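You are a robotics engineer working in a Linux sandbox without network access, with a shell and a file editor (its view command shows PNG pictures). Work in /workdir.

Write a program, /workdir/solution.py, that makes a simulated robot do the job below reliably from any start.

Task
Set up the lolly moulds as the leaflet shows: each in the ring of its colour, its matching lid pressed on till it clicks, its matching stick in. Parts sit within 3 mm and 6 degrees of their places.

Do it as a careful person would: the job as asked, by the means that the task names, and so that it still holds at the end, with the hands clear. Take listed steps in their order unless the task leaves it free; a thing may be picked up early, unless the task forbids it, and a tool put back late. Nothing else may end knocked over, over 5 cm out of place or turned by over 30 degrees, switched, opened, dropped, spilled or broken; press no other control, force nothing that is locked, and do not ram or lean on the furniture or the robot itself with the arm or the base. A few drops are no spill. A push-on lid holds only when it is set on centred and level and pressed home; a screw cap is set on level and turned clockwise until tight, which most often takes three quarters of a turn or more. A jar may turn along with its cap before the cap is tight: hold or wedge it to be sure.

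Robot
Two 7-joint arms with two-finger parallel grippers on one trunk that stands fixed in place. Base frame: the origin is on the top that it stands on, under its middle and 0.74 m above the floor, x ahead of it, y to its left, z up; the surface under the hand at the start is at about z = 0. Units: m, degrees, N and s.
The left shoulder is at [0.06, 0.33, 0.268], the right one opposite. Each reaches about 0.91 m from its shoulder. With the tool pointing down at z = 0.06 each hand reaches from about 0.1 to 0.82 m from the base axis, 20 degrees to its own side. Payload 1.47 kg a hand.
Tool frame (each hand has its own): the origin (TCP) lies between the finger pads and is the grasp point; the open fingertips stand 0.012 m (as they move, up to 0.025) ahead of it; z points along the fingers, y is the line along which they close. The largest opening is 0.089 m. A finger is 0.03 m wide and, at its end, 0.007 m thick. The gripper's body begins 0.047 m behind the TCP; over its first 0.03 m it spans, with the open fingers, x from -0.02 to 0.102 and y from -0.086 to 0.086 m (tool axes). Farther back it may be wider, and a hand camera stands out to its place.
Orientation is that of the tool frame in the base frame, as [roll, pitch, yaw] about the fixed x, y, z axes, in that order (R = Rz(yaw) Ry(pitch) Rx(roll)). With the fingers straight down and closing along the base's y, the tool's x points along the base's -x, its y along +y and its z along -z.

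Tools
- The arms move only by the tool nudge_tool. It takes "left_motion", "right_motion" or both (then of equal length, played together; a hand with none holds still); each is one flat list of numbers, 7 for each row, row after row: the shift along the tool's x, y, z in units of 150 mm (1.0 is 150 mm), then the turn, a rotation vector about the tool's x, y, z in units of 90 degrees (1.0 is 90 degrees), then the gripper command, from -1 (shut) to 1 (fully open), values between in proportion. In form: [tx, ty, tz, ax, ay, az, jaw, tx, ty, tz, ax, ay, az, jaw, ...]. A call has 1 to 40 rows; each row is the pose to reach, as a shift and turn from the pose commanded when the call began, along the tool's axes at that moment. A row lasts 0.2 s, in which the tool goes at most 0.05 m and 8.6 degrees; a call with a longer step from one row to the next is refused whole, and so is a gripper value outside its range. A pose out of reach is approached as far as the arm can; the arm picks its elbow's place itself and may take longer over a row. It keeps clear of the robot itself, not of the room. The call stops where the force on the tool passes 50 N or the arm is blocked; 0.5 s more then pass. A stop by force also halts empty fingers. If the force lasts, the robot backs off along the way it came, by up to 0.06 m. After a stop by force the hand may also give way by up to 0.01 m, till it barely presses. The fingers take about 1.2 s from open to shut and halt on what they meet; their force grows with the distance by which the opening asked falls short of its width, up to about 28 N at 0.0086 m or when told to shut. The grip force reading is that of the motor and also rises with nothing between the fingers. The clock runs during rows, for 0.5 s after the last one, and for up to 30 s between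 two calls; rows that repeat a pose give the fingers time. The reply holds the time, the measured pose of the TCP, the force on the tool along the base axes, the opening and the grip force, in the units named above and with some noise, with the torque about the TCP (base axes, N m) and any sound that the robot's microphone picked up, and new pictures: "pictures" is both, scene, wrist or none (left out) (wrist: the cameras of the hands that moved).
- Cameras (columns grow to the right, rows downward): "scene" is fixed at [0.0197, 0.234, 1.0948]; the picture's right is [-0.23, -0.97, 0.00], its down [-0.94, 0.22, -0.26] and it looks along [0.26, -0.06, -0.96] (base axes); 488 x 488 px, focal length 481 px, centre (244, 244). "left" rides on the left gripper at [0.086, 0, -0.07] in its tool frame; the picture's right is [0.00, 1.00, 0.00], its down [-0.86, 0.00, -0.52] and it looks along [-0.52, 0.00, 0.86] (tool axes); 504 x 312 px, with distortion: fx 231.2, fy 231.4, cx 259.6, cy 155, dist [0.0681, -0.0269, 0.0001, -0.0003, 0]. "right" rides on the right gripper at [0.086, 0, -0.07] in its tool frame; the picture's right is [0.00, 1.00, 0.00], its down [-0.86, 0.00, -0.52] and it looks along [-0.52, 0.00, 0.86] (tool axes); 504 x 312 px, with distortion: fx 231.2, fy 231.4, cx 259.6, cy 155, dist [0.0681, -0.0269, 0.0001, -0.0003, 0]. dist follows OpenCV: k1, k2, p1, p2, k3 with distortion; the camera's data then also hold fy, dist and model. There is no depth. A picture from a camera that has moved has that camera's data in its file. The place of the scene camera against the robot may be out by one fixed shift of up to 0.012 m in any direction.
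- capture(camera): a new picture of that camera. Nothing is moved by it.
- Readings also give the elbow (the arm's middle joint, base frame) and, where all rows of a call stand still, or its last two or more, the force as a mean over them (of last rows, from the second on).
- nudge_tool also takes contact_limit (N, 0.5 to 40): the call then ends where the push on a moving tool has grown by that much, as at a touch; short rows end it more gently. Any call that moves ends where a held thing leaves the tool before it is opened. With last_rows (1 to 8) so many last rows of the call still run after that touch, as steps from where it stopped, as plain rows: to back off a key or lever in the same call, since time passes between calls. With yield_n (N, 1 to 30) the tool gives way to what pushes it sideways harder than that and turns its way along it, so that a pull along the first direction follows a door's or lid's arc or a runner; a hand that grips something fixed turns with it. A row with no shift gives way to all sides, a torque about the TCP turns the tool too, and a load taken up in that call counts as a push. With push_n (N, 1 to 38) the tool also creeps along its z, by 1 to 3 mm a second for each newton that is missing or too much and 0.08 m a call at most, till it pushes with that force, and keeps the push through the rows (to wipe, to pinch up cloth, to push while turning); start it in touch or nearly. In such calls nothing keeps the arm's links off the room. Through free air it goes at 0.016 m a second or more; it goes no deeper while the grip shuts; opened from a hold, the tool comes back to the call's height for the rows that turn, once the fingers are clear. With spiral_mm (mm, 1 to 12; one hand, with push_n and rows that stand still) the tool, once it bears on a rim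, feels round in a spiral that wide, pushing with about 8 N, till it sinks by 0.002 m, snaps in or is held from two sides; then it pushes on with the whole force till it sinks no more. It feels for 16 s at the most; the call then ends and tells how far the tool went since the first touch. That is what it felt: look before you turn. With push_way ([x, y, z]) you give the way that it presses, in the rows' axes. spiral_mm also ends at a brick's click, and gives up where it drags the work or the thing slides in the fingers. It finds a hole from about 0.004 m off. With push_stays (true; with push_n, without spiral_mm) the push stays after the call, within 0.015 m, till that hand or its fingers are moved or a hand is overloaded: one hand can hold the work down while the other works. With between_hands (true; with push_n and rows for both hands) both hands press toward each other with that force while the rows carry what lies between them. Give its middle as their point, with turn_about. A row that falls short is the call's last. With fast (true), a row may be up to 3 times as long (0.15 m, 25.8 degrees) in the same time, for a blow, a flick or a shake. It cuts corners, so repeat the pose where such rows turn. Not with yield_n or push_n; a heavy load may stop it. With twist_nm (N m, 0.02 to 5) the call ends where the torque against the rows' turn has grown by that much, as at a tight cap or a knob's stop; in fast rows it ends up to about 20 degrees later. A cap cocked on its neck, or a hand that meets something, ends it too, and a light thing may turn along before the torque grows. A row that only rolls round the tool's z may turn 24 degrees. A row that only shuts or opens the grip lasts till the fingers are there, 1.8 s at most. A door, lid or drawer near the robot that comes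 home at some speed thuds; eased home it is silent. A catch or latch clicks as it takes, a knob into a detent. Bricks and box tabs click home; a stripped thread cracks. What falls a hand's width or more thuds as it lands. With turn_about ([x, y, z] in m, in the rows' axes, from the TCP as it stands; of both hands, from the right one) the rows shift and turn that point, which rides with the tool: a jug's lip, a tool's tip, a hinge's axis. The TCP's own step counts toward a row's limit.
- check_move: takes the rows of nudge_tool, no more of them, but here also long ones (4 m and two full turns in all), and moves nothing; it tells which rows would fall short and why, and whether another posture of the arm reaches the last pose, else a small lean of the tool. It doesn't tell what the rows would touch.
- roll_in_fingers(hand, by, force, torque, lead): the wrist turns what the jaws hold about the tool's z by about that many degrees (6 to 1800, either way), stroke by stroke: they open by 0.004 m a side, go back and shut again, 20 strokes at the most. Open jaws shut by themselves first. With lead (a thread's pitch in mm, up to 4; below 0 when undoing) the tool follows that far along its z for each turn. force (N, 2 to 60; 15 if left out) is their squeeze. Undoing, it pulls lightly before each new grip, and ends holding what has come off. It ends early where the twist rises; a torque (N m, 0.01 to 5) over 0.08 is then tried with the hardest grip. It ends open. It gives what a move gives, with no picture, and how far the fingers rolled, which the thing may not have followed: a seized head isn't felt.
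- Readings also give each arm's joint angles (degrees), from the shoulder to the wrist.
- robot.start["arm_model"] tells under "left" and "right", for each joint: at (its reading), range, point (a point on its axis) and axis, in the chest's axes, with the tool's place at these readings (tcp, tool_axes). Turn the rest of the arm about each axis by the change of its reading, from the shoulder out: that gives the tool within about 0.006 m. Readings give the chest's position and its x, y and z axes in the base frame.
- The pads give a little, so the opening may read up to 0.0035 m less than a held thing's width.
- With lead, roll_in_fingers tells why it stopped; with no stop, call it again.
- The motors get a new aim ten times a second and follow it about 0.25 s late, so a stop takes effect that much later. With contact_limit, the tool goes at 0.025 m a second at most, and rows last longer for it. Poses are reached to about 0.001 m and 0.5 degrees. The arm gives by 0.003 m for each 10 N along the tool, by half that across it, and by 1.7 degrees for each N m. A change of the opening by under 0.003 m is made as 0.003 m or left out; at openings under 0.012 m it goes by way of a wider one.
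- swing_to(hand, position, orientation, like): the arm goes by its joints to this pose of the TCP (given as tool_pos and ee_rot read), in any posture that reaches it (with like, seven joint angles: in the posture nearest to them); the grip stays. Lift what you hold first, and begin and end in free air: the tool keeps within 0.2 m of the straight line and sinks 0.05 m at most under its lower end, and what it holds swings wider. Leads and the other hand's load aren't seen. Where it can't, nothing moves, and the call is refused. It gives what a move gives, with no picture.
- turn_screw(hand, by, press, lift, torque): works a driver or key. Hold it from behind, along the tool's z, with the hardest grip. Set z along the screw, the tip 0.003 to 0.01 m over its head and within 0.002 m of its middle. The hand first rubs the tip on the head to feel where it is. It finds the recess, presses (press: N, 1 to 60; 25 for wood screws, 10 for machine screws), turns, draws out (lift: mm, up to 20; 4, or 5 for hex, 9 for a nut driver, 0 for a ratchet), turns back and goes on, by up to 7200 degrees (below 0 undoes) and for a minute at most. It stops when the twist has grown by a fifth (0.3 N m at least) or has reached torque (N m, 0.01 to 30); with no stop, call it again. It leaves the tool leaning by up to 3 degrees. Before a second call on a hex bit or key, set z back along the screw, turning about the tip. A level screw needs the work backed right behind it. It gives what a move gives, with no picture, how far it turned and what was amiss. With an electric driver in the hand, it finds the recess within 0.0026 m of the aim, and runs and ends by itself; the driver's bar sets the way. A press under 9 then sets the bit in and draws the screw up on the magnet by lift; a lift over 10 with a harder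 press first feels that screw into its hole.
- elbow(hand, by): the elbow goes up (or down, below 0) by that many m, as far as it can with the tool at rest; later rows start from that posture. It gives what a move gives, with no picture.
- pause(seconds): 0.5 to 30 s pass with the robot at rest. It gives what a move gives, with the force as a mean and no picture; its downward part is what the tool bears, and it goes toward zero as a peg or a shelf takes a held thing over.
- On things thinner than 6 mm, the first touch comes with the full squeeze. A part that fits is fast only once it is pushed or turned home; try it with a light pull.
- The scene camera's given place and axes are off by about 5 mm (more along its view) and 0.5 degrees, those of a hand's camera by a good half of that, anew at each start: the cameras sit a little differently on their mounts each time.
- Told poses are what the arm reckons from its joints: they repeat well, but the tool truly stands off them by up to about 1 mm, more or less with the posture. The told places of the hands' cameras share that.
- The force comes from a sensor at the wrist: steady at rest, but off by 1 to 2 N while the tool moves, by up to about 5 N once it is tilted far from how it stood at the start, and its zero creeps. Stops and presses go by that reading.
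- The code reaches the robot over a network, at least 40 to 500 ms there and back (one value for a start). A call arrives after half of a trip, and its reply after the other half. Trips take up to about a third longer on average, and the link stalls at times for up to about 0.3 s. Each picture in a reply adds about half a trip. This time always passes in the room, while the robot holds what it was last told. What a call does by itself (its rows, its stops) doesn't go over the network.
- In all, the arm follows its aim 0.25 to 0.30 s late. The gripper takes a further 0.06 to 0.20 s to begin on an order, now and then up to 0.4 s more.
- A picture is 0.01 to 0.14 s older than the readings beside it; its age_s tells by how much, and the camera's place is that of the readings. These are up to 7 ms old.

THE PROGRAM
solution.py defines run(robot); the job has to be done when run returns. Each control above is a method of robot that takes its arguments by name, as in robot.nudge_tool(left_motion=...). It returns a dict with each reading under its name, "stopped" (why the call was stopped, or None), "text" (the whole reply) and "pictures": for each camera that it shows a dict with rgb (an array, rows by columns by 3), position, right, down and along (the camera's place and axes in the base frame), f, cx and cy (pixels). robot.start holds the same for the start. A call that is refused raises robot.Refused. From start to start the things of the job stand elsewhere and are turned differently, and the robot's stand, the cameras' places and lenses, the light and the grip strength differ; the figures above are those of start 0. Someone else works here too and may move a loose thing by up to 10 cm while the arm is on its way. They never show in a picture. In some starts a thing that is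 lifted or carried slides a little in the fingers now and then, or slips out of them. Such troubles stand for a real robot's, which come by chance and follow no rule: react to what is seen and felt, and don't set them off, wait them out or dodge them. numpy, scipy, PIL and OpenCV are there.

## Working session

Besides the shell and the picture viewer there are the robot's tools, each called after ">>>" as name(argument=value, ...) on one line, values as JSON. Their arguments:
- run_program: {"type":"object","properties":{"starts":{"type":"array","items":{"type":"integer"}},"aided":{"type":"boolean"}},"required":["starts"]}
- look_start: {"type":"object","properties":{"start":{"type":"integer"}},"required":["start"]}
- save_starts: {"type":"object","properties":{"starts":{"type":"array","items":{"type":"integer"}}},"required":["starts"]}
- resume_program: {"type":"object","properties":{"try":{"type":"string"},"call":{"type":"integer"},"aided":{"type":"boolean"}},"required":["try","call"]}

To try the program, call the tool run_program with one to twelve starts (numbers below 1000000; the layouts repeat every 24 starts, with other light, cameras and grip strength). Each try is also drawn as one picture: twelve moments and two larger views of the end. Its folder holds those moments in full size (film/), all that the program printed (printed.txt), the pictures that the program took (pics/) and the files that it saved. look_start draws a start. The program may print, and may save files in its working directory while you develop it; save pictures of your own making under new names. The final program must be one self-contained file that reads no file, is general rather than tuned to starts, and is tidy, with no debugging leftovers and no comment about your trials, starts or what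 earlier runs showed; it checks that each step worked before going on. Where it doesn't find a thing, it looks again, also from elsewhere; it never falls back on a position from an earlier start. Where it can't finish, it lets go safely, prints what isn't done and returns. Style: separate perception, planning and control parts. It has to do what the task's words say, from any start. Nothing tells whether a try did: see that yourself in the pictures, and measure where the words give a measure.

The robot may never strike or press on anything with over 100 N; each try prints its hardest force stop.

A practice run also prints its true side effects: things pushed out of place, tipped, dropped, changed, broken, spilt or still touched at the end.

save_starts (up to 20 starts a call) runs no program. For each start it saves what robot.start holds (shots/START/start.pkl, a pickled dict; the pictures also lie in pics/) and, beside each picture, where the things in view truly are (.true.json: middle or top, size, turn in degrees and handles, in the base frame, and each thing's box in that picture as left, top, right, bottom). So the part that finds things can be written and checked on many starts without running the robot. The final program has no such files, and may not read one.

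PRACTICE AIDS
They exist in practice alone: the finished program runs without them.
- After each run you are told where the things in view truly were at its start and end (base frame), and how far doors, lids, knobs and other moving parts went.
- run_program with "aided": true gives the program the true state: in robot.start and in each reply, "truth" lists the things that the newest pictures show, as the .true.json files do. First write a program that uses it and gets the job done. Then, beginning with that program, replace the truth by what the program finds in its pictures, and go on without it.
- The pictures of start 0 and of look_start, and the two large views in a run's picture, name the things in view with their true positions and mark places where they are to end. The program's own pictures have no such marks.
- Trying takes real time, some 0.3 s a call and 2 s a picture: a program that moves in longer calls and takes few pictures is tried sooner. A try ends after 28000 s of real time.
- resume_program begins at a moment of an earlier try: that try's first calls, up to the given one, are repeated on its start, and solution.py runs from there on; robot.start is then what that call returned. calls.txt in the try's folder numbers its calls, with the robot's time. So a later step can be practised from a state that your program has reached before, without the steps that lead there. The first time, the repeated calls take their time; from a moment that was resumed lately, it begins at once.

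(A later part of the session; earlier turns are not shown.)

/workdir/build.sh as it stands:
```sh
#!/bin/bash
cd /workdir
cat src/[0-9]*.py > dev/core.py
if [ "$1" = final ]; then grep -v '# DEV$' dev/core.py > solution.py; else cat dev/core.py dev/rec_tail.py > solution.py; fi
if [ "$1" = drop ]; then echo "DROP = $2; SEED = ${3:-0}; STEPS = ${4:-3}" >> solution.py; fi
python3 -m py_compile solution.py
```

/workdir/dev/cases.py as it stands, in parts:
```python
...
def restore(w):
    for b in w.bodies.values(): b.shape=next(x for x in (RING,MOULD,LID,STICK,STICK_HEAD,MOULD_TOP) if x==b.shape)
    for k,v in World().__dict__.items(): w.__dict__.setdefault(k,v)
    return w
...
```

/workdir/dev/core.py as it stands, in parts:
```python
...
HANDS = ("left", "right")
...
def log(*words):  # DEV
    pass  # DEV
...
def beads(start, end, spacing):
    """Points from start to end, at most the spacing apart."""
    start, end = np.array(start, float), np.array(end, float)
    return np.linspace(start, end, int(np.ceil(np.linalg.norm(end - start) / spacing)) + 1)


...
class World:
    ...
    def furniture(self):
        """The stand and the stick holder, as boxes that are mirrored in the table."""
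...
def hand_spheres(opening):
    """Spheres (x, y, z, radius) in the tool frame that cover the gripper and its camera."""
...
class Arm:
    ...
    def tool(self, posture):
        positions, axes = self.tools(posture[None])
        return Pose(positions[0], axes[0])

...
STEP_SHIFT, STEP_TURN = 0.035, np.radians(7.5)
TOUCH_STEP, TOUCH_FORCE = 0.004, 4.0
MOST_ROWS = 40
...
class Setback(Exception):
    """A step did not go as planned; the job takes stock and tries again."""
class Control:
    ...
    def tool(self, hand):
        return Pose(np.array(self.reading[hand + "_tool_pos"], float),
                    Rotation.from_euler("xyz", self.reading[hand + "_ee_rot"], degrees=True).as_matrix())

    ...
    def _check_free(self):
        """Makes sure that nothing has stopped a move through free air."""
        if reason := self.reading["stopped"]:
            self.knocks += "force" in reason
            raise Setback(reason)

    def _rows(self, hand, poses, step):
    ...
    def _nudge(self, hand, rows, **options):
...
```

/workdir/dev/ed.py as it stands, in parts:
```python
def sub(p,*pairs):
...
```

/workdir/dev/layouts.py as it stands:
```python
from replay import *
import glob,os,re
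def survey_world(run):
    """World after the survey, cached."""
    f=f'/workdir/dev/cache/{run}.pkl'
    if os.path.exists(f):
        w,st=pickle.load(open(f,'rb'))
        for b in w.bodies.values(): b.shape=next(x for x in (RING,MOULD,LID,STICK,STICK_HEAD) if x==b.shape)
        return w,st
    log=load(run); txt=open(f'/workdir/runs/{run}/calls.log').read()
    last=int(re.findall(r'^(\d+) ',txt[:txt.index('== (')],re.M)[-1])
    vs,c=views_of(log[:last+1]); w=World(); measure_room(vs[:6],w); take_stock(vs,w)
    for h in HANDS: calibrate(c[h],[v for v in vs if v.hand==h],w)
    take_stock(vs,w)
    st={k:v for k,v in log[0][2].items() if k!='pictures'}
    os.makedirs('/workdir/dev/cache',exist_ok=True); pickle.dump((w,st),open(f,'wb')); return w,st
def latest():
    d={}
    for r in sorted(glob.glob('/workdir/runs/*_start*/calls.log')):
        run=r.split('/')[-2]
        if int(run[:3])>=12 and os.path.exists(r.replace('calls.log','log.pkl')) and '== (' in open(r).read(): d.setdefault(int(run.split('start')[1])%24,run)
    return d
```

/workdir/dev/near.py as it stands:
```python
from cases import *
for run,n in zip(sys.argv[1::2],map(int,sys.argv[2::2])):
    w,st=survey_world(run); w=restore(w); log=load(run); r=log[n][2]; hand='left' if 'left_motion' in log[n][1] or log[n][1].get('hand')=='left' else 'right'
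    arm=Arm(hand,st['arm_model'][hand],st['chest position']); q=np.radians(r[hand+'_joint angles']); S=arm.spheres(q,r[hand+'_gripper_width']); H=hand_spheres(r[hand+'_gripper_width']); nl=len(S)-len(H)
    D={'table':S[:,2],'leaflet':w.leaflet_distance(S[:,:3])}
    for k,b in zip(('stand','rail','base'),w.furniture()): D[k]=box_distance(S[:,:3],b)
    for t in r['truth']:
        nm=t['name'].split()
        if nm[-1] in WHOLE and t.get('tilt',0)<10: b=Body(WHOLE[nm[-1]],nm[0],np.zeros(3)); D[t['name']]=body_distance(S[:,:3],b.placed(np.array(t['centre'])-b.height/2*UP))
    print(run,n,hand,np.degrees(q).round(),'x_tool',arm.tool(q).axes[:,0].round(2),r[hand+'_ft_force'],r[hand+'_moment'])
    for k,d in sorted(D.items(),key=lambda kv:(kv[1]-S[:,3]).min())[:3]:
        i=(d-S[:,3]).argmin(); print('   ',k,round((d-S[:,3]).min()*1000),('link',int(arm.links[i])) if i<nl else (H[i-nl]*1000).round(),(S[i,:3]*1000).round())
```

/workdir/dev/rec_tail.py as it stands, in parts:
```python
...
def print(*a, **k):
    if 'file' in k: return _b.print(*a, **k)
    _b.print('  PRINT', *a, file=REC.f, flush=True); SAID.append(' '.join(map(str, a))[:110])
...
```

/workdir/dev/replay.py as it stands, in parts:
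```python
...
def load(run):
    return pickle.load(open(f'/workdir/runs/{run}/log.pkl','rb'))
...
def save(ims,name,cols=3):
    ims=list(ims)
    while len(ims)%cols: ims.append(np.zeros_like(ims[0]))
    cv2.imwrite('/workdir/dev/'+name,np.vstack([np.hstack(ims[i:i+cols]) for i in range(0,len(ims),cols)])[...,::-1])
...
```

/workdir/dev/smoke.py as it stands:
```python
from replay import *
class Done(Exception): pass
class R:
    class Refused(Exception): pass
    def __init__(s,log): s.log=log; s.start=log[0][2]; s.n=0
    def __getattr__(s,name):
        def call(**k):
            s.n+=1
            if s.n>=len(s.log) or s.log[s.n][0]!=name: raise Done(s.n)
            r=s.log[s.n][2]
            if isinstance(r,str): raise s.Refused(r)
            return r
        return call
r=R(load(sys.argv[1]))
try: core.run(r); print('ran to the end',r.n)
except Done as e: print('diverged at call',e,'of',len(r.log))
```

```bash
cd /workdir && grep -nE "^(41[5-9]|42[0-9]|44[0-9]) " runs/027_start88/calls.log | cut -c1-200 | head -5; awk '/^416 /,/^428 /' runs/027_start88/calls.log | cut -c1-260; cat dev/cases.py
```

```text
794:415 None cpu0.0 captu right {'camera': 'right'} None None None   
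795:416 684.5 cpu0.0 swing right {} [0.4932, -0.5951, 0.0999] 0.0178 [0.7, 0.1, 0.0]   
796:417 None cpu0.0 captu right {'camera': 'right'} None None None   
805:418 690.8 cpu3.5 swing right {} [0.4392, -0.5581, 0.089] 0.0178 [0.9, -0.1, -0.7]   
806:419 693.2 cpu0.0 swing right {} [0.4541, -0.5217, 0.18] 0.0178 [0.3, -0.3, -0.9]   
416 684.5 cpu0.0 swing right {} [0.4932, -0.5951, 0.0999] 0.0178 [0.7, 0.1, 0.0]   
417 None cpu0.0 captu right {'camera': 'right'} None None None   
      anyhow ('stick', 'red') 0.25 [ 484. -577.   19.] 89 0.57 0.47 617
      anyhow ('stick', 'red') 0.25 [ 493. -593.   11.] 90 0.86 0.97 554
      anyhow ('stick', 'red') 0.42 [ 474. -567.   51.] 164 0.57 0.23 522
      anyhow ('stick', 'red') 0.42 [ 494. -594.   11.] 91 0.94 0.97 554
      anyhow ('stick', 'red') 0.42 [ 493. -594.   10.] 89 0.94 0.96 554
      fallen ('stick', 'red') [ 493.4 -594.2   10.1] [-0.47  0.88 -0.  ] 90
      == ('stick', 'red') [ 517. -638.   10.] Plan(cost=np.float64(7.354078824668489), hand='right', grasp=Grasp(tip=0.08, width=0.013, tilt=np.float64(-0.9599310885968813), aside=0.007, depth=0.0, seats=True, spin=0.0, play=0.018), wrist=0)
      special ('stick', 'red') [ 0.517 -0.638  0.01 ] right 0 -55 True
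418 690.8 cpu3.5 swing right {} [0.4392, -0.5581, 0.089] 0.0178 [0.9, -0.1, -0.7]   
419 693.2 cpu0.0 swing right {} [0.4541, -0.5217, 0.18] 0.0178 [0.3, -0.3, -0.9]   
      stroke right 2.96 [  99.   31. -115.  153.    8.   16.   41.]
420 694.4 cpu0.0 nudge right {'right_motion': 1} [0.4542, -0.5216, 0.1799] 0.0308 [0.8, 0.1, -0.7]   
421 None cpu0.0 captu right {'camera': 'right'} None None None   
      sight ('stick', 'red') [-0.  -0.6  0. ] 1.0 92 [ 516.8 -638.5   10.2]
422 696.3 cpu0.0 nudge right {'right_motion': 5} [0.4687, -0.5469, 0.0542] 0.0308 [0.8, 0.0, -0.6]   
      glide err [ 0.6  0.9 -0.5] [-0.1  0.  -0.1]
423 None cpu0.0 captu right {'camera': 'right'} None None None   
      sight ('stick', 'red') [-0.7 -0.   0. ] 0.98 178 [ 516.1 -638.5   10.2]
424 698.4 cpu0.0 nudge right {'right_motion': 7, 'contact_limit': 4.0} [0.4723, -0.5546, 0.0444] 0.0308 [1.5, 0.0, 0.9] stopped in row 6 (right hand): TOUCH  
      feel err [-1.9  5.6  9.8] [ 0.1  0.2 -0. ]
  PRINT red stick: the fingers did not close on it
425 700.0 cpu0.0 pause right {'seconds': 1.0} [0.4708, -0.5546, 0.0448] 0.0308 [0.8, 0.2, 0.6]   
426 701.7 cpu0.0 nudge right {'right_motion': 5} [0.4536, -0.5222, 0.1787] 0.0308 [0.8, -0.5, -0.7]   
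      glide err [-0.2 -0.1 -0.9] [ 0.  -0.1  0.1]
427 703.7 cpu0.1 swing right {} [0.4671, -0.5519, 0.117] 0.0308 [0.9, -0.2, -0.4]   
428 705.5 cpu0.0 swing right {} [0.4922, -0.5952, 0.2203] 0.0308 [0.5, 0.0, -0.2]   
from layouts import *
import copy
def arr(s): return np.array(s.split(),float)
def restore(w):
    for b in w.bodies.values(): b.shape=next(x for x in (RING,MOULD,LID,STICK,STICK_HEAD,MOULD_TOP) if x==b.shape)
    for k,v in World().__dict__.items(): w.__dict__.setdefault(k,v)
    return w
def stuck(run):
    """Worlds at the moments when no plan was found."""
    txt=open(f'/workdir/runs/{run}/calls.log').read()
    if 'out of reach for now' not in txt: return
    w,st=survey_world(run); seen=[]
    for l in txt.split('\n'):
        m=re.match(r"\s+(\w+|==) \('(\w+)', '(\w+)'\) \[([^\]]*)\] ?(.*)",l)
        if not m: continue
        key=m[2],m[3]
        if m[1]=='placed' and float(m[5].split()[0])>0.5 and w.can_seat(key): w.put_seated(resting(*key))
        elif m[1]=='found' and key[0]!='ring' or m[1]=='upright' and float(m[5].split()[0])>0.8: w.put(resting(*key).placed(arr(m[4])/1000))
        elif m[1]=='fallen':
            ax=unit(arr(re.search(r'\[([^\]]*)\]',m[5])[1])); b=Body(WHOLE[key[0]],key[1],np.zeros(3)); w.put(b.placed(arr(m[4])/1000-b.height/2*ax,ax))
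        elif m[1]=='==' and m[5]=='None' and (key,m[4]) not in seen:
            seen.append((key,m[4])); yield restore(copy.deepcopy(w)),st,key
def all_cases():
    f='/workdir/dev/cases.pkl'; C=pickle.load(open(f,'rb')) if os.path.exists(f) else {}
    for d in sorted(glob.glob('/workdir/runs/*_start*/calls.log')):
        run=d.split('/')[-2]
        if int(run[:3])>=16 and run not in C: C[run]=list(stuck(run))
    pickle.dump(C,open(f,'wb'))
    return [(run,restore(w),st,key) for run in C for w,st,key in C[run]]
def planner(w,st): return Planner(w,{h:Arm(h,st['arm_model'][h],st['chest position']) for h in HANDS},lambda h:PARK)
def sketch(w,part,title,size=330,scale=1100):
    im=np.full((size,size,3),235,np.uint8); c=part.middle
    px=lambda P:np.round(np.column_stack([size/2-(P[:,1]-c[1])*scale,size/2-(P[:,0]-c[0])*scale])).astype(np.int32)
    g=np.stack(np.meshgrid(c[0]+(size/2-np.arange(size))/scale,c[1]+(size/2-np.arange(size))/scale,0.0,indexing='ij'),-1)[:,:,0]
    im[(w.leaflet_distance(g)<0)|(g[...,1]<w.side_wall)]=170
    for y,r in ((.33,.063),(-.33,.063)): im[np.hypot(g[...,0]-.06,g[...,1]-y)<r]=150
    im[np.hypot(g[...,0],g[...,1])<.052]=90
    for b in w.furniture(): cv2.polylines(im,[cv2.convexHull(px(box_corners(b)))],True,(90,60,20))
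    for b in [x for x in w.bodies.values() if x.shape is not RING]+[part]:
        for r in b.rims(): cv2.fillConvexPoly(im,cv2.convexHull(px(r)),PAL[b.colour]); cv2.polylines(im,[cv2.convexHull(px(r))],True,(0,0,0))
    cv2.putText(im,title,(3,12),0,0.42,(0,0,0)); im[-1]=0; im[:,-1]=0
    return im
if __name__=='__main__':
    C=all_cases()
    save([sketch(w,w.bodies[k],f'{i} {run[:3]}_{run[9:]} {k[1]} {k[0]} z{w.bodies[k].middle[2]*1000:.0f} t{np.degrees(w.bodies[k].tilt):.0f}',270,900) for i,(run,w,st,k) in enumerate(C) if len(sys.argv)<2 or i>=int(sys.argv[1])],'a.png',5)
```

```bash
cd /workdir && awk '/^0 /,/^101 /' runs/027_start93/calls.log | grep -E "found|placed|PRINT|==|DROP|drop|stand" | cut -c1-200 | tail -60; ls runs/027_start93/film runs/027_start93/pics | head -30; cat dev/pics.py
```

```text
runs/027_start93/film:
00_0s.png
01_39s.png
02_81s.png
03_140s.png
04_199s.png
05_275s.png
06_383s.png
07_532s.png
08_693s.png
09_857s.png
10_1005s.png
11_1155s.png

runs/027_start93/pics:
000_left.json
000_left.png
000_right.json
000_right.png
000_scene.json
000_scene.png
005_right.json
005_right.png
007_right.json
007_right.png
010_right.json
010_right.png
014_left.json
014_left.png
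016_left.json
from replay import *
run=sys.argv[1]; log=load(run); ims=[]
for n in map(int,sys.argv[2:]):
    while not (isinstance(log[n][2],dict) and log[n][2].get('pictures')): n+=1
    im=np.ascontiguousarray(list(log[n][2]['pictures'].values())[-1]['rgb']); cv2.putText(im,str(n),(3,14),0,0.5,(255,0,255),1); ims.append(im)
save(ims,'a.png',min(3,len(ims)) if len(ims)!=4 else 2)
```

```bash
cd /workdir && head -170 runs/027_start93/calls.log | grep -E "found|placed|PRINT|==|DROP|drop|stand" | cut -c1-130 | tail -60; cd dev; python3 pics.py 027_start93 93 95 97 100
```

```text
      found ('lid', 'red') [539.  33.   0.] 6
      found ('stick', 'red') [ 398. -133.   14.] 6
      found ('mould', 'red') [299. 397.   0.] 6
      found ('lid', 'orange') [ 247. -338.    0.] 6
      found ('stick', 'orange') [393. -23.  14.] 6
      found ('lid', 'yellow') [ 445. -286.    0.] 6
      found ('mould', 'yellow') [367. 248.  -0.] 6
      found ('stick', 'yellow') [ 397. -171.   14.] 6
      found ('mould', 'green') [220. 286.  -0.] 6
      found ('lid', 'green') [162. -78.   0.] 6
      found ('stick', 'green') [ 389. -210.   14.] 6
      found ('mould', 'blue') [277. -64.  -0.] 6
      found ('lid', 'blue') [  94. -163.   -0.] 6
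      found ('stick', 'blue') [393. -59.  14.] 6
      found ('lid', 'purple') [450.  66.   0.] 6
      found ('mould', 'purple') [377. 354.  -0.] 6
      found ('stick', 'purple') [392. -97.  14.] 6
      found ('mould', 'orange') [119. 516.  -0.] 12
      == ('mould', 'blue') [276. -66.  -0.] Plan(cost=np.float64(0.43228304273644347), hand='right', grasp=Grasp(tip=0.056, width=
  PRINT blue mould: TESTDROP [ 0.275 -0.065  0.172]
      stand [-0.2  0.1  0. ] 1.0 673
      placed ('mould', 'blue') [0. 0. 0.] 0.0 93
      == ('mould', 'blue') [253. -45.  15.] Plan(cost=np.float64(5.285996657275823), hand='left', grasp=Grasp(tip=0.058, width=0.0
      stand [ 0.3 -0.5  0. ] 0.99 272
      placed ('mould', 'blue') [0. 0. 0.] 0.0 20
      == ('mould', 'blue') [ 264. -189.   15.] Plan(cost=np.float64(5.978971542835552), hand='right', grasp=Grasp(tip=0.056, width
```

View /workdir/dev/a.png

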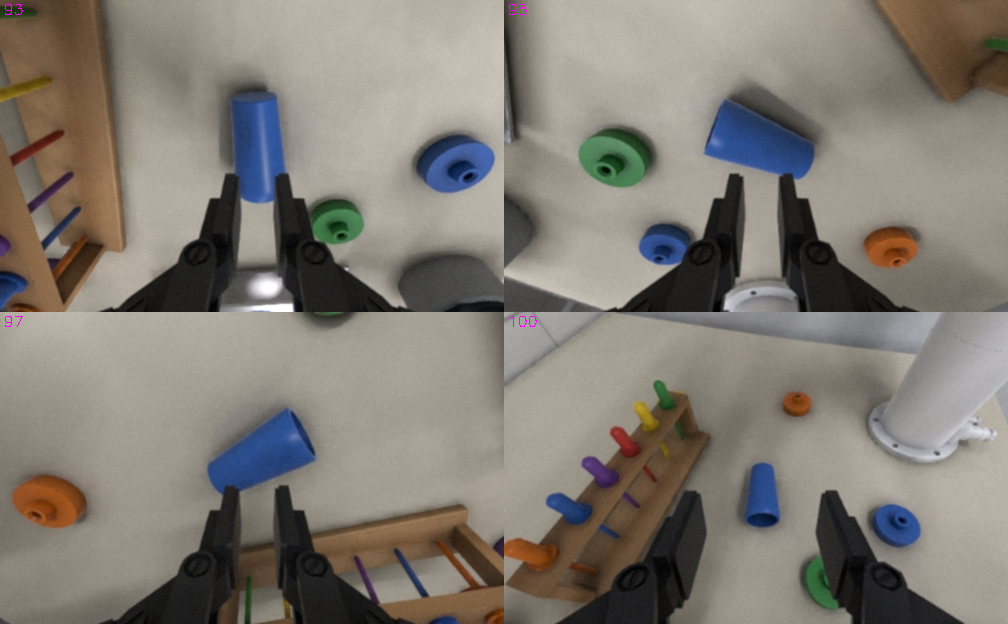

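```bash
cd /workdir/dev && cat > carve.py <<'E'
from cases import *
# free space carved by the table in the tool frame, from all readings without force
planes=[]
for d in sorted(glob.glob('/workdir/runs/*_start*/calls.log')):
    run=d.split('/')[-2]
    if int(run[:3])<16 or 'special' not in open(d).read(): continue
    try: log=load(run)
    except Exception as e: continue
    for n,(name,args,r,*_) in enumerate(log):
        if not isinstance(r,dict) or 'left_tool_pos' not in r: continue
        for h in HANDS:
            p=np.array(r[h+'_tool_pos']); R=Rotation.from_euler('xyz',r[h+'_ee_rot'],degrees=True).as_matrix()
            if p[2]<0.08 and R[2,0]>0.6: planes.append((run,n,h,p[2],R[2].copy(),np.array(r[h+'_ft_force']),str(r.get('stopped'))))
pickle.dump(planes,open('planes.pkl','wb'))
E
time python3 carve.py; cat > _t.py <<'E'
import pickle,numpy as np
P=pickle.load(open('planes.pkl','rb'))
for z in (-0.08,-0.09,-0.11):
    rows=sorted(((-(pz+R[2]*z)/R[0]),run,n,h,np.degrees(np.arcsin(R[0])).round(),F.round(1).tolist(),s[:30]) for run,n,h,pz,R,F,s in P)[::-1]
    print(z)
    for r in rows[:14 if z==-0.09 else 3]: print('  ',round(r[0]*1000),*r[1:])
E
python3 _t.py; python3 near.py 027_start86 1029
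```

```text
-0.08
   -55 027_start85 556 left 70.0 [-0.6, -0.4, 1.0] None
   -55 027_start85 555 left 70.0 [-0.6, -0.4, 1.0] None
   -55 027_start87 557 right 70.0 [0.1, 0.7, -1.3] None
-0.09
   -59 027_start85 556 left 70.0 [-0.6, -0.4, 1.0] None
   -59 027_start85 555 left 70.0 [-0.6, -0.4, 1.0] None
   -59 027_start87 557 right 70.0 [0.1, 0.7, -1.3] None
   -59 027_start87 556 right 70.0 [0.3, 0.9, -1.3] None
   -60 027_start91 627 right 70.0 [-0.2, 0.5, -0.3] None
   -60 027_start91 628 right 70.0 [-0.2, 0.5, -0.4] None
   -60 027_start84 474 right 70.0 [-0.3, 0.3, -0.1] None
   -60 027_start84 473 right 70.0 [-0.3, 0.2, -0.3] None
   -65 023_start26 241 right 66.0 [-0.3, 0.7, 0.8] None
   -66 023_start26 240 right 66.0 [-0.4, 0.3, 1.0] stopped in row 9 (right hand):
   -66 027_start93 489 left 67.0 [1.4, -1.8, 0.6] None
   -66 027_start93 488 left 67.0 [1.4, -1.8, 0.9] stopped in row 9 (left hand): 
   -67 027_start88 191 right 67.0 [1.1, -0.2, -0.5] stopped in row 9 (right hand):
   -67 027_start88 192 right 67.0 [1.1, 0.0, 0.0] None
-0.11
   -66 027_start85 556 left 70.0 [-0.6, -0.4, 1.0] None
   -66 027_start85 555 left 70.0 [-0.6, -0.4, 1.0] None
   -66 027_start87 557 right 70.0 [0.1, 0.7, -1.3] None
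027_start86 1029 left [  31.   24.   11.  121.   29.   59. -143.] x_tool [-0.79 -0.22  0.57] [-0.5, 0.2, 1.2] [0.07, -0.08, 0.07]
    table -54 ('link', 0) [ 60. 330.  18.]
    rail 8 [  0. -18. -77.  30.] [352. -24. 108.]
    base 46 [-11. -21.  -3.   6.] [321. -36.  41.]
real	0m10.056s
user	0m5.875s
sys	0m2.049s
```

View /workdir/runs/027_start93/film/04_199s.png

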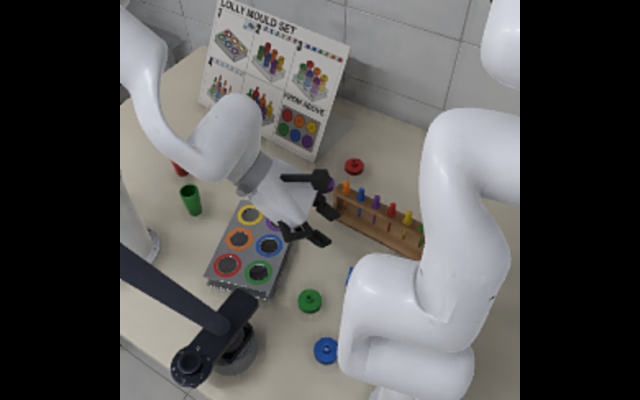

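```bash
cd /workdir/dev && cat > _t.py <<'E'
from cases import *
im=np.full((700,1400,3),255,np.uint8)
px=lambda x,z,o=0:(int(450+x*4000)+o,int(100-z*4000))
for x,y,z,r in hand_spheres(0.03): cv2.circle(im,px(x,z),int(r*4000),(190,190,190)); cv2.circle(im,px(y,z,600),int(r*4000),(190,190,190))
cv2.circle(im,px(-0.04,-0.09),164,(255,200,255))
cols=[(255,0,0),(200,80,0),(200,150,0),(0,150,0),(0,200,200),(0,0,255),(120,0,200),(0,0,0),(100,100,100)]
for k,(run,n) in enumerate([('027_start93',101),('027_start93',103),('027_start93',104),('027_start88',424),('027_start88',445),('027_start86',1029)]):
    w,st=survey_world(run); w=restore(w); log=load(run); r=log[n][2]; hand='left' if 'left_motion' in log[n][1] else 'right'
    p=np.array(r[hand+'_tool_pos']); R=Rotation.from_euler('xyz',r[hand+'_ee_rot'],degrees=True).as_matrix()
    T={t['name']:t for m in range(n+1) if isinstance(log[m][2],dict) for t in log[m][2].get('truth',[])}
    nm=[x for x in T if ('stand' in x if run.endswith('93') else 'holder' in x or 'rack' in x)]
    b=w.furniture()[0 if run.endswith('93') else 1]
    print(run,n,b.frame.position.round(3),np.degrees(np.arctan2(b.frame.axes[1,0],b.frame.axes[0,0])).round(1),[{a:T[x][a] for a in T[x] if a in('centre','size','turn','yaw','name')} for x in nm])
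    print('    tcp in box',((p-b.frame.position)@b.frame.axes).round(3),'z',(R[:,2]@b.frame.axes).round(2),r[hand+'_ft_force'],r[hand+'_moment'])
    print('    ',[(x,((np.array(T[x]['centre'])-b.frame.position)@b.frame.axes).round(3).tolist()) for x in T if x.endswith('stick')])
    c=[b.frame.position+b.frame.axes@(b.half*s) for s in ((1,1,1),(1,-1,1),(-1,-1,1),(-1,1,1),(1,1,1))]
    E=(np.vstack([beads(a,d,0.001) for a,d in zip(c,c[1:])])-p)@R
    for x,y,z in E[np.abs(E[:,1])<0.03]: cv2.circle(im,px(x,z),3 if abs(y)<0.001 else 1,cols[k],-1)
    cv2.putText(im,f'{run} {n}',(5,20+20*k),0,0.5,cols[k])
save([im],'a.png',1)
E
python3 _t.py
```

```text
027_start93 101 [0.201 0.091 0.   ] 16.8 [{'name': 'lolly stand', 'centre': [0.202, 0.092, 0.021], 'size': [0.212, 0.144, 0.041], 'yaw': 17.0}]
    tcp in box [-0.016 -0.167  0.049] z [-0.02 -0.87 -0.49] [-5.1, 10.8, 19.0] [1.79, 0.78, 0.01]
     [('red lolly stick', [0.121, -0.273, 0.064]), ('orange lolly stick', [0.158, -0.165, 0.064]), ('yellow lolly stick', [0.109, -0.309, 0.064]), ('green lolly stick', [0.097, -0.345, 0.064]), ('blue lolly stick', [0.146, -0.201, 0.064]), ('purple lolly stick', [0.134, -0.237, 0.064])]
027_start93 103 [0.201 0.091 0.   ] 16.8 [{'name': 'lolly stand', 'centre': [0.204, 0.084, 0.037], 'size': [0.212, 0.144, 0.041], 'yaw': 17.0}]
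    tcp in box [-0.017 -0.179  0.049] z [-0.04 -0.88 -0.47] [-3.2, 7.1, 35.0] [3.21, 1.37, 0.09]
     [('red lolly stick', [0.121, -0.273, 0.064]), ('orange lolly stick', [0.158, -0.165, 0.064]), ('yellow lolly stick', [0.109, -0.309, 0.064]), ('green lolly stick', [0.097, -0.345, 0.064]), ('blue lolly stick', [0.146, -0.201, 0.064]), ('purple lolly stick', [0.134, -0.237, 0.064])]
027_start93 104 [0.201 0.091 0.   ] 16.8 [{'name': 'lolly stand', 'centre': [0.202, 0.092, 0.021], 'size': [0.212, 0.144, 0.041], 'yaw': 17.0}]
    tcp in box [-0.018 -0.166  0.051] z [-0.03 -0.87 -0.48] [-1.4, -1.4, -3.0] [-0.3, -0.19, 0.14]
     [('red lolly stick', [0.121, -0.273, 0.064]), ('orange lolly stick', [0.158, -0.165, 0.064]), ('yellow lolly stick', [0.109, -0.309, 0.064]), ('green lolly stick', [0.097, -0.345, 0.064]), ('blue lolly stick', [0.146, -0.201, 0.064]), ('purple lolly stick', [0.134, -0.237, 0.064])]
027_start88 424 [ 0.397 -0.365  0.   ] 95.3 []
    tcp in box [-0.196 -0.057  0.044] z [-0.53 -0.22 -0.82] [1.5, 0.0, 0.9] [0.11, 0.19, -0.12]
     [('red lolly stick', [-0.237, -0.074, 0.01]), ('orange lolly stick', [0.093, -0.001, 0.063]), ('yellow lolly stick', [0.072, 0.091, 0.079]), ('green lolly stick', [0.037, 0.022, 0.02]), ('blue lolly stick', [0.055, -0.002, 0.063]), ('purple lolly stick', [0.017, -0.002, 0.063])]
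027_start88 445 [ 0.397 -0.365  0.   ] 95.3 []
    tcp in box [-0.195 -0.056  0.044] z [-0.52 -0.23 -0.82] [1.0, -0.4, -0.3] [0.05, 0.12, -0.08]
     [('red lolly stick', [-0.237, -0.074, 0.01]), ('orange lolly stick', [0.09, -0.003, 0.063]), ('yellow lolly stick', [0.072, 0.091, 0.079]), ('green lolly stick', [0.035, 0.02, 0.02]), ('blue lolly stick', [0.053, -0.004, 0.063]), ('purple lolly stick', [0.014, -0.003, 0.063])]
027_start86 1029 [0.395 0.    0.   ] -90.0 []
    tcp in box [ 0.019 -0.09   0.045] z [ 0.16 -0.55 -0.82] [-0.5, 0.2, 1.2] [0.07, -0.08, 0.07]
     [('red lolly stick', [-0.26, -0.094, 0.079]), ('orange lolly stick', [0.03, -0.136, 0.01]), ('yellow lolly stick', [-0.124, -0.09, 0.079]), ('green lolly stick', [-0.259, -0.161, 0.079]), ('blue lolly stick', [-0.19, -0.161, 0.079]), ('purple lolly stick', [-0.123, -0.159, 0.079])]
```

View /workdir/dev/a.png

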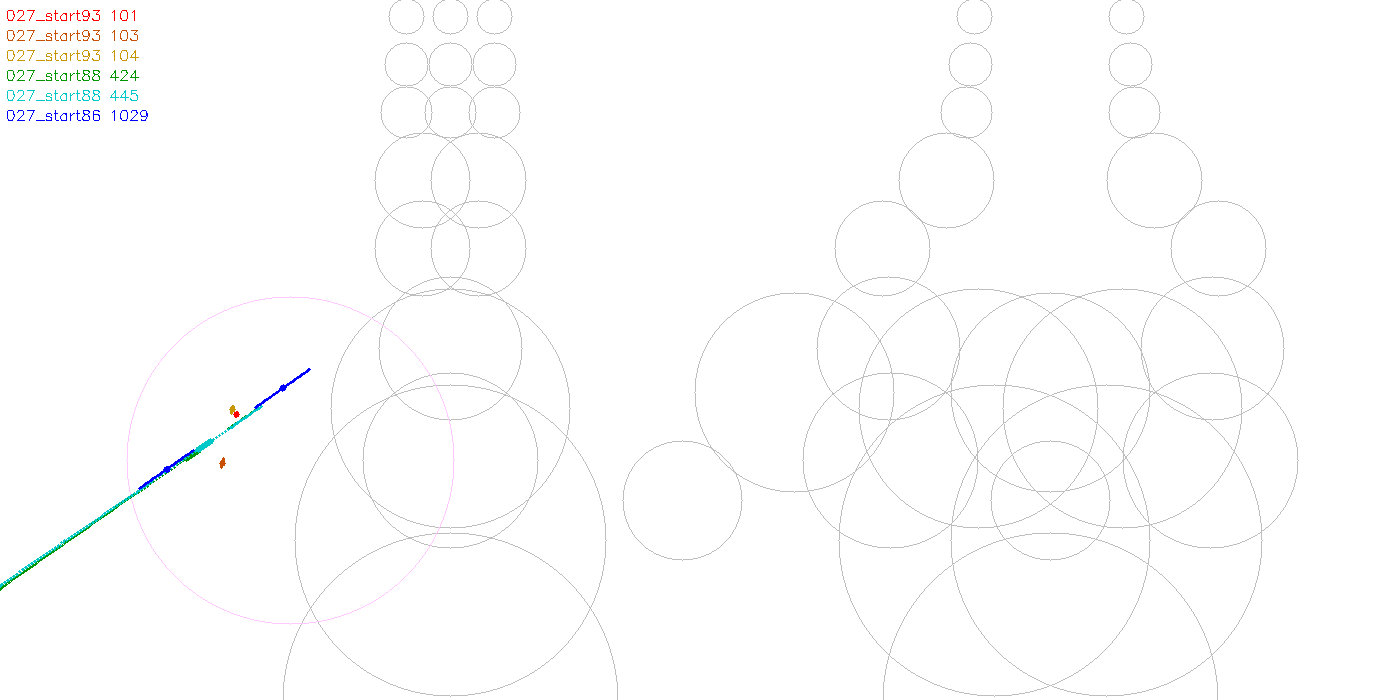

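```bash
cd /workdir/dev && cat > _t.py <<'E'
import re,glob,numpy as np
rows=[]
for f in sorted(glob.glob('/workdir/runs/02[2-7]_start*/calls.log')):
    L=open(f).read().split('\n')
    for a,b in zip(L,L[1:]):
        if 'glide err' in b and ' nudge ' in a:
            m=re.findall(r'\[([^\]]*)\]',a); F=np.array(m[1].split(','),float); rows.append((np.linalg.norm(F).round(1),f.split('/')[-2],a.split()[0],b.strip()[:50]))
print(len(rows))
for r in sorted(rows)[::-1][:16]: print(r)
E
python3 _t.py; grep -n "hand_spheres\|HAND_GUARD" ../src/*.py; cat ed.py
```

```text
4370
(np.float64(39.1), '027_start93', '102', 'glide err [-0.4  6.7  5.9] [3.3 1.  0.2]')
(np.float64(27.7), '024_start38', '784', 'glide err [1.9 2.7 4.4] [ 1.3 -0.8  0.3]')
(np.float64(22.4), '027_start93', '101', 'glide err [-1.2 11.5  5.1] [4.1 1.1 0.7]')
(np.float64(18.1), '024_start32', '730', 'glide err [ 1.6 -3.3  6.9] [-1.6  0.8  0.4]')
(np.float64(12.6), '024_start38', '783', 'glide err [2.  3.2 4.7] [ 1.4 -1.1  0.5]')
(np.float64(9.1), '024_start32', '729', 'glide err [ 1.9 -3.8  7. ] [-1.6  0.8  0.2]')
(np.float64(7.3), '024_start45', '590', 'glide err [-0.3 -2.2  1.7] [-0.5  0.   0.1]')
(np.float64(6.6), '024_start29', '102', 'glide err [-0.1  0.  -0.2] [-0.1 -0.  -0. ]')
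(np.float64(6.5), '024_start29', '98', 'glide err [-0.1  0.4  0.6] [ 0.2 -0.2  0.2]')
(np.float64(6.0), '027_start93', '598', 'glide err [ 1.  -0.4 -0.8] [-0.2  0.1 -0.1]')
(np.float64(5.7), '027_start93', '599', 'glide err [0.3 0.2 0.7] [ 0.2 -0.1 -0.3]')
(np.float64(5.6), '027_start93', '596', 'glide err [-1.2 -0.8 -0.6] [ 0.1 -0.2  0.4]')
(np.float64(5.5), '027_start93', '602', 'glide err [0.4 0.  0.2] [-0.6 -0.1 -0.2]')
(np.float64(5.5), '024_start29', '601', 'glide err [0.2 0.1 0.5] [-0.  -0.1  0.2]')
(np.float64(5.4), '024_start29', '597', 'glide err [ 0.4 -0.2 -0.3] [-0.2 -0.1 -0.1]')
(np.float64(5.0), '024_start29', '233', 'glide err [-0.4 -0.   0.4] [-0.2 -0.  -0.1]')
../src/10_model.py:73:HAND_GUARD = np.array([(-0.04, 0.0, -0.09, 0.041), (0.005, 0.034, -0.105, 0.047), (0.005, -0.034, -0.105, 0.047),
../src/10_model.py:306:def hand_spheres(opening):
../src/10_model.py:358:        tool, hand = self.tool(posture), hand_spheres(opening)
../src/30_planning.py:89:        self.gripper = hand_spheres(opening)
../src/30_planning.py:90:        self.guarded = np.vstack([self.gripper, HAND_GUARD])
../src/30_planning.py:131:                      sphere_gaps(guard, HAND_GUARD[:, 3], self.robot[:, :3], self.robot[:, 3])], 0)
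../src/30_planning.py:308:    tool, hand = aligned(downward(0.0), load, target), hand_spheres(grasp.width + grasp.play)
def sub(p,*pairs):
    p='/workdir/src/'+{'m':'10_model','v':'20_perception','p':'30_planning','c':'40_control','o':'45_motion','j':'50_job'}[p]+'.py'
    s=open(p).read()
    for pair in pairs:
        if len(pair)==2:
            a,b=pair; assert a in s,(p,a); s=s.replace(a,b)
        else:
            a,e,b=pair; i=s.index(a); j=s.index(e,i+1) if e else len(s); s=s[:i]+b+s[j:]
    open(p,'w').write(s)
```

```bash
cd /workdir/dev && cat > _e.py <<'E'
from ed import sub
sub('m',("""             (0, 0.018, -0.077, 0.030), (0, 0.014, -0.11, 0.039)]""",
"""             (0, 0.018, -0.077, 0.030), (0, 0.014, -0.11, 0.039), (-0.043, 0.008, -0.089, 0.0145)]"""))
sub('c',("TOUCH_STEP, TOUCH_FORCE = 0.004, 4.0\n","TOUCH_STEP, TOUCH_FORCE, BUMP_FORCE = 0.004, 4.0, 11.0\n"),
("""        for way in (poses, poses[-1:]):
            self._nudge(hand, self._rows(hand, way, STEP_SHIFT))
""","""        way_back = [*poses[-2::-1], self.tool(hand)]
        for way in (poses, poses[-1:]):
            self._nudge(hand, motion_rows(self.tool(hand), way, STEP_SHIFT))
"""),
("""            self._check_free()
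            if np.linalg.norm(self.tool(hand).position - poses""","""            self._check_free()
            if np.linalg.norm(self.reading[hand + "_ft_force"]) > BUMP_FORCE:
                self._nudge(hand, motion_rows(poses[-1], way_back, STEP_SHIFT))
                raise Setback("the hand met something")
            if np.linalg.norm(self.tool(hand).position - poses"""),
("self._rows(hand, poses, TOUCH_STEP)","motion_rows(self.tool(hand), poses, TOUCH_STEP)"),
("    def _rows(self","    def _nudge(",""),
('''class Control:
''','''def motion_rows(start, poses, step):
    """Shifts and turns along the axes of a start pose that lead from it through some poses."""
    rows = [np.zeros(6)]
    for pose in poses:
        row = np.append((pose.position - start.position) @ start.axes,
                        Rotation.from_matrix(start.axes.T @ pose.axes).as_rotvec())
        change = row - rows[-1]
        count = int(max(np.linalg.norm(change[:3]) / step, np.linalg.norm(change[3:]) / STEP_TURN)) + 1
        rows += list(np.linspace(rows[-1], row, min(count, MOST_ROWS // len(poses)) + 1)[1:])
    return rows[1:]


class Control:
'''))
E
python3 _e.py; cd ..; ./build.sh; cd dev; grep -n "_rows\|_nudge" rec_tail.py; python3 names.py core.py; python3 near.py 027_start93 101 027_start88 424 027_start86 1029 024_start38 783 024_start32 729 024_start45 590; grep -n "def __init__" -A32 ../src/20_perception.py | sed -n 1,110p
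```

```text
undefined set() set()
unused {'words'}
long []
027_start93 101 right [110.  38. -36. 119. -10.  82. 150.] x_tool [ 0.13 -0.47  0.87] [-5.1, 10.8, 19.0] [1.79, 0.78, 0.01]
    table -54 ('link', 0) [  60. -330.   18.]
    stand -1 [-43.  -8. -89.  14.] [216.  24.  55.]
    green mould lid 18 [-11.  35.   5.   6.] [201. -82.  37.]
027_start88 424 right [ 41.  32. -60. 150.   0. -10.  53.] x_tool [ 0.39 -0.72  0.57] [1.5, 0.0, 0.9] [0.11, 0.19, -0.12]
    table -54 ('link', 0) [  60. -330.   18.]
    rail -2 [-43.   8. -89.  14.] [ 425. -482.   93.]
    stand 61 ('link', 0) [  60. -330.   18.]
027_start86 1029 left [  31.   24.   11.  121.   29.   59. -143.] x_tool [-0.79 -0.22  0.57] [-0.5, 0.2, 1.2] [0.07, -0.08, 0.07]
    table -54 ('link', 0) [ 60. 330.  18.]
    rail -1 [-43.   8. -89.  14.] [386.  12.  93.]
    base 46 [-11. -21.  -3.   6.] [321. -36.  41.]
024_start38 783 right [ -7.   1.  49. 153. -61.  42. -38.] x_tool [-0.55  0.61 -0.57] [-0.3, 0.0, 12.6] [0.72, -0.23, 0.06]
    table -54 ('link', 0) [  60. -330.   18.]
    rail -5 [  7.  43. -37.  12.] [ 379. -126.   79.]
    green lolly stick 10 [  0.  41. -62.  18.] [ 371. -122.  103.]
024_start32 729 left [ 61.  50.   1.  78. -44.  75. 130.] x_tool [0.48 0.54 0.69] [1.1, -2.5, 8.7] [-0.52, 0.66, 0.21]
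    table -54 ('link', 0) [ 60. 330.  18.]
    rail 2 [-43.  -8. -89.  14.] [ 402. -180.   93.]
    leaflet 63 [11. 20. 21.  4.] [ 500. -114.   51.]
024_start45 590 left [ 73.  34.   2. 105. -18.  73. -18.] x_tool [-0.2  -0.8  -0.57] [-1.0, -4.2, 5.9] [-0.01, 0.18, 0.14]
    table -54 ('link', 0) [ 60. 330.  18.]
    stand 60 [-11.  20.  21.   4.] [218. -46.  18.]
    blue lolly mould 82 [-11.  20.  21.   4.] [218. -46.  18.]
31:    def __init__(self, picture):
32-        pixels = picture["rgb"][:180].reshape(-1, 3).astype(float)
33-        bright = pixels.max(1)
34-        plain = pixels[(pixels.min(1) > 0.66 * bright) & (bright > 70)]
35-        table = np.median(plain, 0) if len(plain) > 1000 else TABLE_TINT
36-        self.gains = TABLE_TINT * table.mean() / table
37-        self.shift = np.zeros(3)
38-        self.twist = np.zeros(3)
39-        self.calibrated = False
40-
41-
42-class View:
43-    """One picture, sorted into the six colours, with the places that the robot hides."""
44-
45:    def __init__(self, picture, camera, tool, opening, robot_spheres):
46-        self.camera, self.tool = camera, tool
47-        self.told_position = np.array(picture["position"], float)
48-        self.told_axes = Rotation.from_matrix(
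49-            np.column_stack([picture["right"], picture["down"], picture["along"]])).as_matrix()
50-        self.focal = np.array([picture["f"], picture.get("fy", picture["f"])])
51-        self.centre = np.array([picture["cx"], picture["cy"]])
52-        self.distortion = np.array(picture.get("dist", np.zeros(5)), float)
53-        self.size = np.array(picture["rgb"].shape[1::-1])
54-        self.recalibrate()
55-        self.rgb = cv2.GaussianBlur((picture["rgb"] * camera.gains).astype(np.float32), (0, 0), 0.7)
56-        self.strengths = colour_strengths(self.rgb)
57-        self.hidden = self._hidden(opening, robot_spheres)
58-
59-    def recalibrate(self):
60-        self.position = self.told_position + self.told_axes @ self.camera.shift
61-        self.axes = self.told_axes @ turn(self.camera.twist)
62-
63-    def project(self, points):
64-        local = (points - self.position) @ self.axes
65-        flat = local[..., :2] / np.maximum(local[..., 2:], 1e-3)
66-        x, y = flat[..., 0], flat[..., 1]
67-        k1, k2, p1, p2, k3 = self.distortion
68-        r2 = np.minimum(x * x + y * y, 2.2)
69-        tangential = np.stack([2 * p1 * x * y + p2 * (r2 + 2 * x * x), p1 * (r2 + 2 * y * y) + 2 * p2 * x * y], -1)
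70-        bent = flat * (1 + r2 * (k1 + r2 * (k2 + r2 * k3)))[..., None] + np.clip(tangential, -0.01, 0.01)
71-        return np.clip(bent * self.focal + self.centre, -4000, 4000)
72-
73-    def rays(self, pixels):
74-        matrix = np.array([[self.focal[0], 0, self.centre[0]], [0, self.focal[1], self.centre[1]], [0, 0, 1]])
75-        flat = cv2.undistortPoints(np.array(pixels, float).reshape(-1, 1, 2), matrix, self.distortion)[:, 0]
76-        return unit(np.column_stack([flat, np.ones(len(flat))]) @ self.axes.T)
77-
```

```bash
cd /workdir/dev && cat > _e.py <<'E'
from ed import sub
sub('c',("0.004, 4.0, 11.0","0.004, 4.0, 8.0"),
("        way_back = [*poses[-2::-1], self.tool(hand)]\n","        way_back, force_before = [*poses[-2::-1], self.tool(hand)], self.force(hand)\n"),
("""np.linalg.norm(self.reading[hand + "_ft_force"]) > BUMP_FORCE""","self.force(hand) > force_before + BUMP_FORCE"),
("""    def picture(self""","""    def force(self, hand):
        return np.linalg.norm(self.reading[hand + "_ft_force"])

    def picture(self"""),
('''"""Moves the tool through free air, in straight lines through some poses.
''','''"""Moves the tool through free air, in straight lines through some poses; and back, if it meets something.
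'''))
E
python3 _e.py; cd ..; ./build.sh; cd dev; python3 names.py core.py; time python3 smoke.py 026_start74 | tail -3; cat rec_tail.py | head -70; cd ..; cat src/20_perception.py | sed -n 1,30p
```

```text
undefined set() set()
unused {'words'}
long []
swing failed left [ 52. -11.  13. 136.   3.  55. 153.] [ 35.  30.   1.  83.  -1.  67. 156.] [ 36.  30.  -0.  83.   0.  67. -54.]
diverged at call 158 of 341


# ---- development recorder ----
import pickle as _pickle, traceback as _tb, time as _time
_run = run
class _Rec:
    def __init__(s, r):
        s._r = r; s.start = r.start; s.Refused = r.Refused; s.log = [('start', {}, r.start)]
        s.f = open('calls.log', 'w'); s.n = 0; s.t = _time.process_time()
    def __getattr__(s, name):
        def call(**k):
            s.n += 1; cpu = _time.process_time() - s.t
            hand = k.get('hand') or k.get('camera') or ('left' if 'left_motion' in k else 'right')
            o = {a: (b if 'motion' not in a else len(b) // 7) for a, b in k.items() if a not in ('hand', 'like', 'orientation', 'position')}
            try:
                r = getattr(s._r, name)(**k)
            except s.Refused as e:
                s.log.append((name, k, 'REFUSED ' + str(e))); print(s.n, 'REFUSED', name, e, file=s.f, flush=True); s.t = _time.process_time(); raise
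            s.log.append((name, k, r))
            ex = {a: b for a, b in r.items() if not a.startswith(('left_', 'right_', 'chest', 'time', 'text', 'pictures', 'truth', 'stopped', 'taken', 'head pan')) and 'allow' not in a}
            dq = ''
            if 'like' in k and not r['stopped']:
                d = np.abs(np.array(k['like']) - r[hand + '_joint angles']).max()
                if d > 3: dq = ' LIKE-OFF %s %s' % (np.round(k['like']), r[hand + '_joint angles'])
            st = (r.get('stopped') or '').replace('the force on the tool changed by as much as was asked', 'TOUCH').split('; the commanded')[0]
            print(s.n, r.get('time'), 'cpu%.1f' % cpu, name[:5], hand, o, r.get(hand + '_tool_pos'), r.get(hand + '_gripper_width'), r.get(hand + '_ft_force'), st, ex or '', dq, file=s.f, flush=True)
            if (st and 'TOUCH' not in st) or any(a != 'heard' or b != 'snap' for a, b in ex.items() if 'so far' not in a and 'first touch' not in a): print('  NOTE call', s.n, r.get('time'), st, ex, file=s.f)
            s.t = _time.process_time()
            return r
        return call
def log(*words):
    print('     ', *words, file=REC.f, flush=True)
import builtins as _b
def print(*a, **k):
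    if 'file' in k: return _b.print(*a, **k)
    _b.print('  PRINT', *a, file=REC.f, flush=True); SAID.append(' '.join(map(str, a))[:110])
SAID = []
def run(robot):
    global REC
    REC = r = _Rec(robot)
    try:
        _run(r)
    except Exception:
        print(_tb.format_exc(), file=r.f); print('CRASH', _tb.format_exc()[-100:])
    finally:
        _b.print(len(SAID), 'lines; last:', SAID[-1] if SAID else '')
        _pickle.dump(r.log, open('log.pkl', 'wb'))


DROP = 0.0
_seat = Job.seat
def _drop_seat(self):
    m = self.motion; part = m.load.part
    if not hasattr(self, 'rng'):
        self.rng = np.random.default_rng(int(self.control.robot.start['pictures']['left']['rgb'].sum()) + SEED); self.dropped = set()
    if part.key not in self.dropped and m.load.grasp.seats:
        self.dropped.add(part.key)
        if self.rng.random() < (DROP[list(WHOLE).index(part.name)] if DROP else 0):
            st = self.planner.placings(m.hand, part, m.load.grasp, wrist_family(m.posture()), self.world.seat(part))
            share = self.rng.uniform(-0.3, 0.4)
            if st and share > 0:
                q = m.posture() + share * (st[0].posture - m.posture())
                if m.space().gaps(q[None])[0] > 0: m.travel(q)
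            elif share < 0: self.control.glide(m.hand, m.tool().shifted(share * 0.2 * UP))
            self.control.grip(m.hand, m.load.grasp.width + 0.008); self.control.grip(m.hand, 0.0)
            raise Setback('TESTDROP %s' % m.tool().position.round(3))
    return _seat(self)
Job.seat = _drop_seat
SEED = 0


# ======================================================================================
# Perception: finding the things in the hand cameras' pictures
# ======================================================================================

TABLE_TINT = np.array([1.06, 1.01, 0.93])
# For each colour: how far the hue may lie under and over its own, and the saturations at which
# patches are cut out. Glare pales the colours, and the wooden holder is a pale orange.
COLOUR_LIMITS = {"red": (24, 11, (0.25, 0.42)), "orange": (12, 11, (0.33, 0.5, 0.64)),
                 "yellow": (12, 22, (0.33, 0.5)), "green": (42, 42, (0.17, 0.32)),
                 "blue": (28, 25, (0.22, 0.4)), "purple": (30, 38, (0.17, 0.3))}
# By about so many pixels a blurred outline may be swollen or shrunk.
SWELL = 0.2
MAP_CELL = 0.005
MAP_X, MAP_Y = np.arange(0.0, 0.85, MAP_CELL), np.arange(-0.9, 0.9, MAP_CELL)
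ON_TABLE = np.array([[1, 0, 0, 0, 0, 0], [0, 1, 0, 0, 0, 0]]) * 0.02
TURNING_ON_TABLE = np.vstack([ON_TABLE, [0, 0, 0, 0, 0, 0.2]])
IN_FINGERS = np.diag([0.0003, 0.0005, 0.003, 0.005, 0.02, 0.0])[:5]
LEAST_SLIDE = np.array([0.002, 0.002, 0.0045])
STAND_IN_SIGHT = 150
ANYHOW = np.diag([0.005] * 3 + [0.15] * 3)

Edges = namedtuple("Edges", "points pulls misses expected")
NO_EDGES = Edges(np.zeros((0, 3)), np.zeros((0, 3)), np.zeros(0), 0)
Fit = namedtuple("Fit", "bodies support in_sight")


class Camera:
    """What is learnt about a hand camera: its colour cast and how it truly sits on its mount."""

real	0m20.624s
user	0m21.325s
sys	0m0.220s
```

```bash
cd /workdir && tail -1 runs/027_start93/solution.py && cp -r src src_028 && A=$(tail -1 runs/027_start93/solution.py) && ./build.sh && echo "$A" >> solution.py && tail -12 solution.py
```

```text
DROP = (0.2,0.2,0.6); SEED = 7; STEPS = 3
                if m.space().gaps(q[None])[0] > 0: m.travel(q)
            elif share < 0: self.control.glide(m.hand, m.tool().shifted(share * 0.2 * UP))
            self.control.grip(m.hand, m.load.grasp.width + 0.008); self.control.grip(m.hand, 0.0)
            raise Setback('TESTDROP %s' % m.tool().position.round(3))
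    return _seat(self)
Job.seat = _drop_seat
SEED = 0

STEPS = 3
_to_do = Job.to_do
Job.to_do = lambda self, name: _to_do(self, name) if list(WHOLE).index(name) < STEPS else []
DROP = (0.2,0.2,0.6); SEED = 7; STEPS = 3
```

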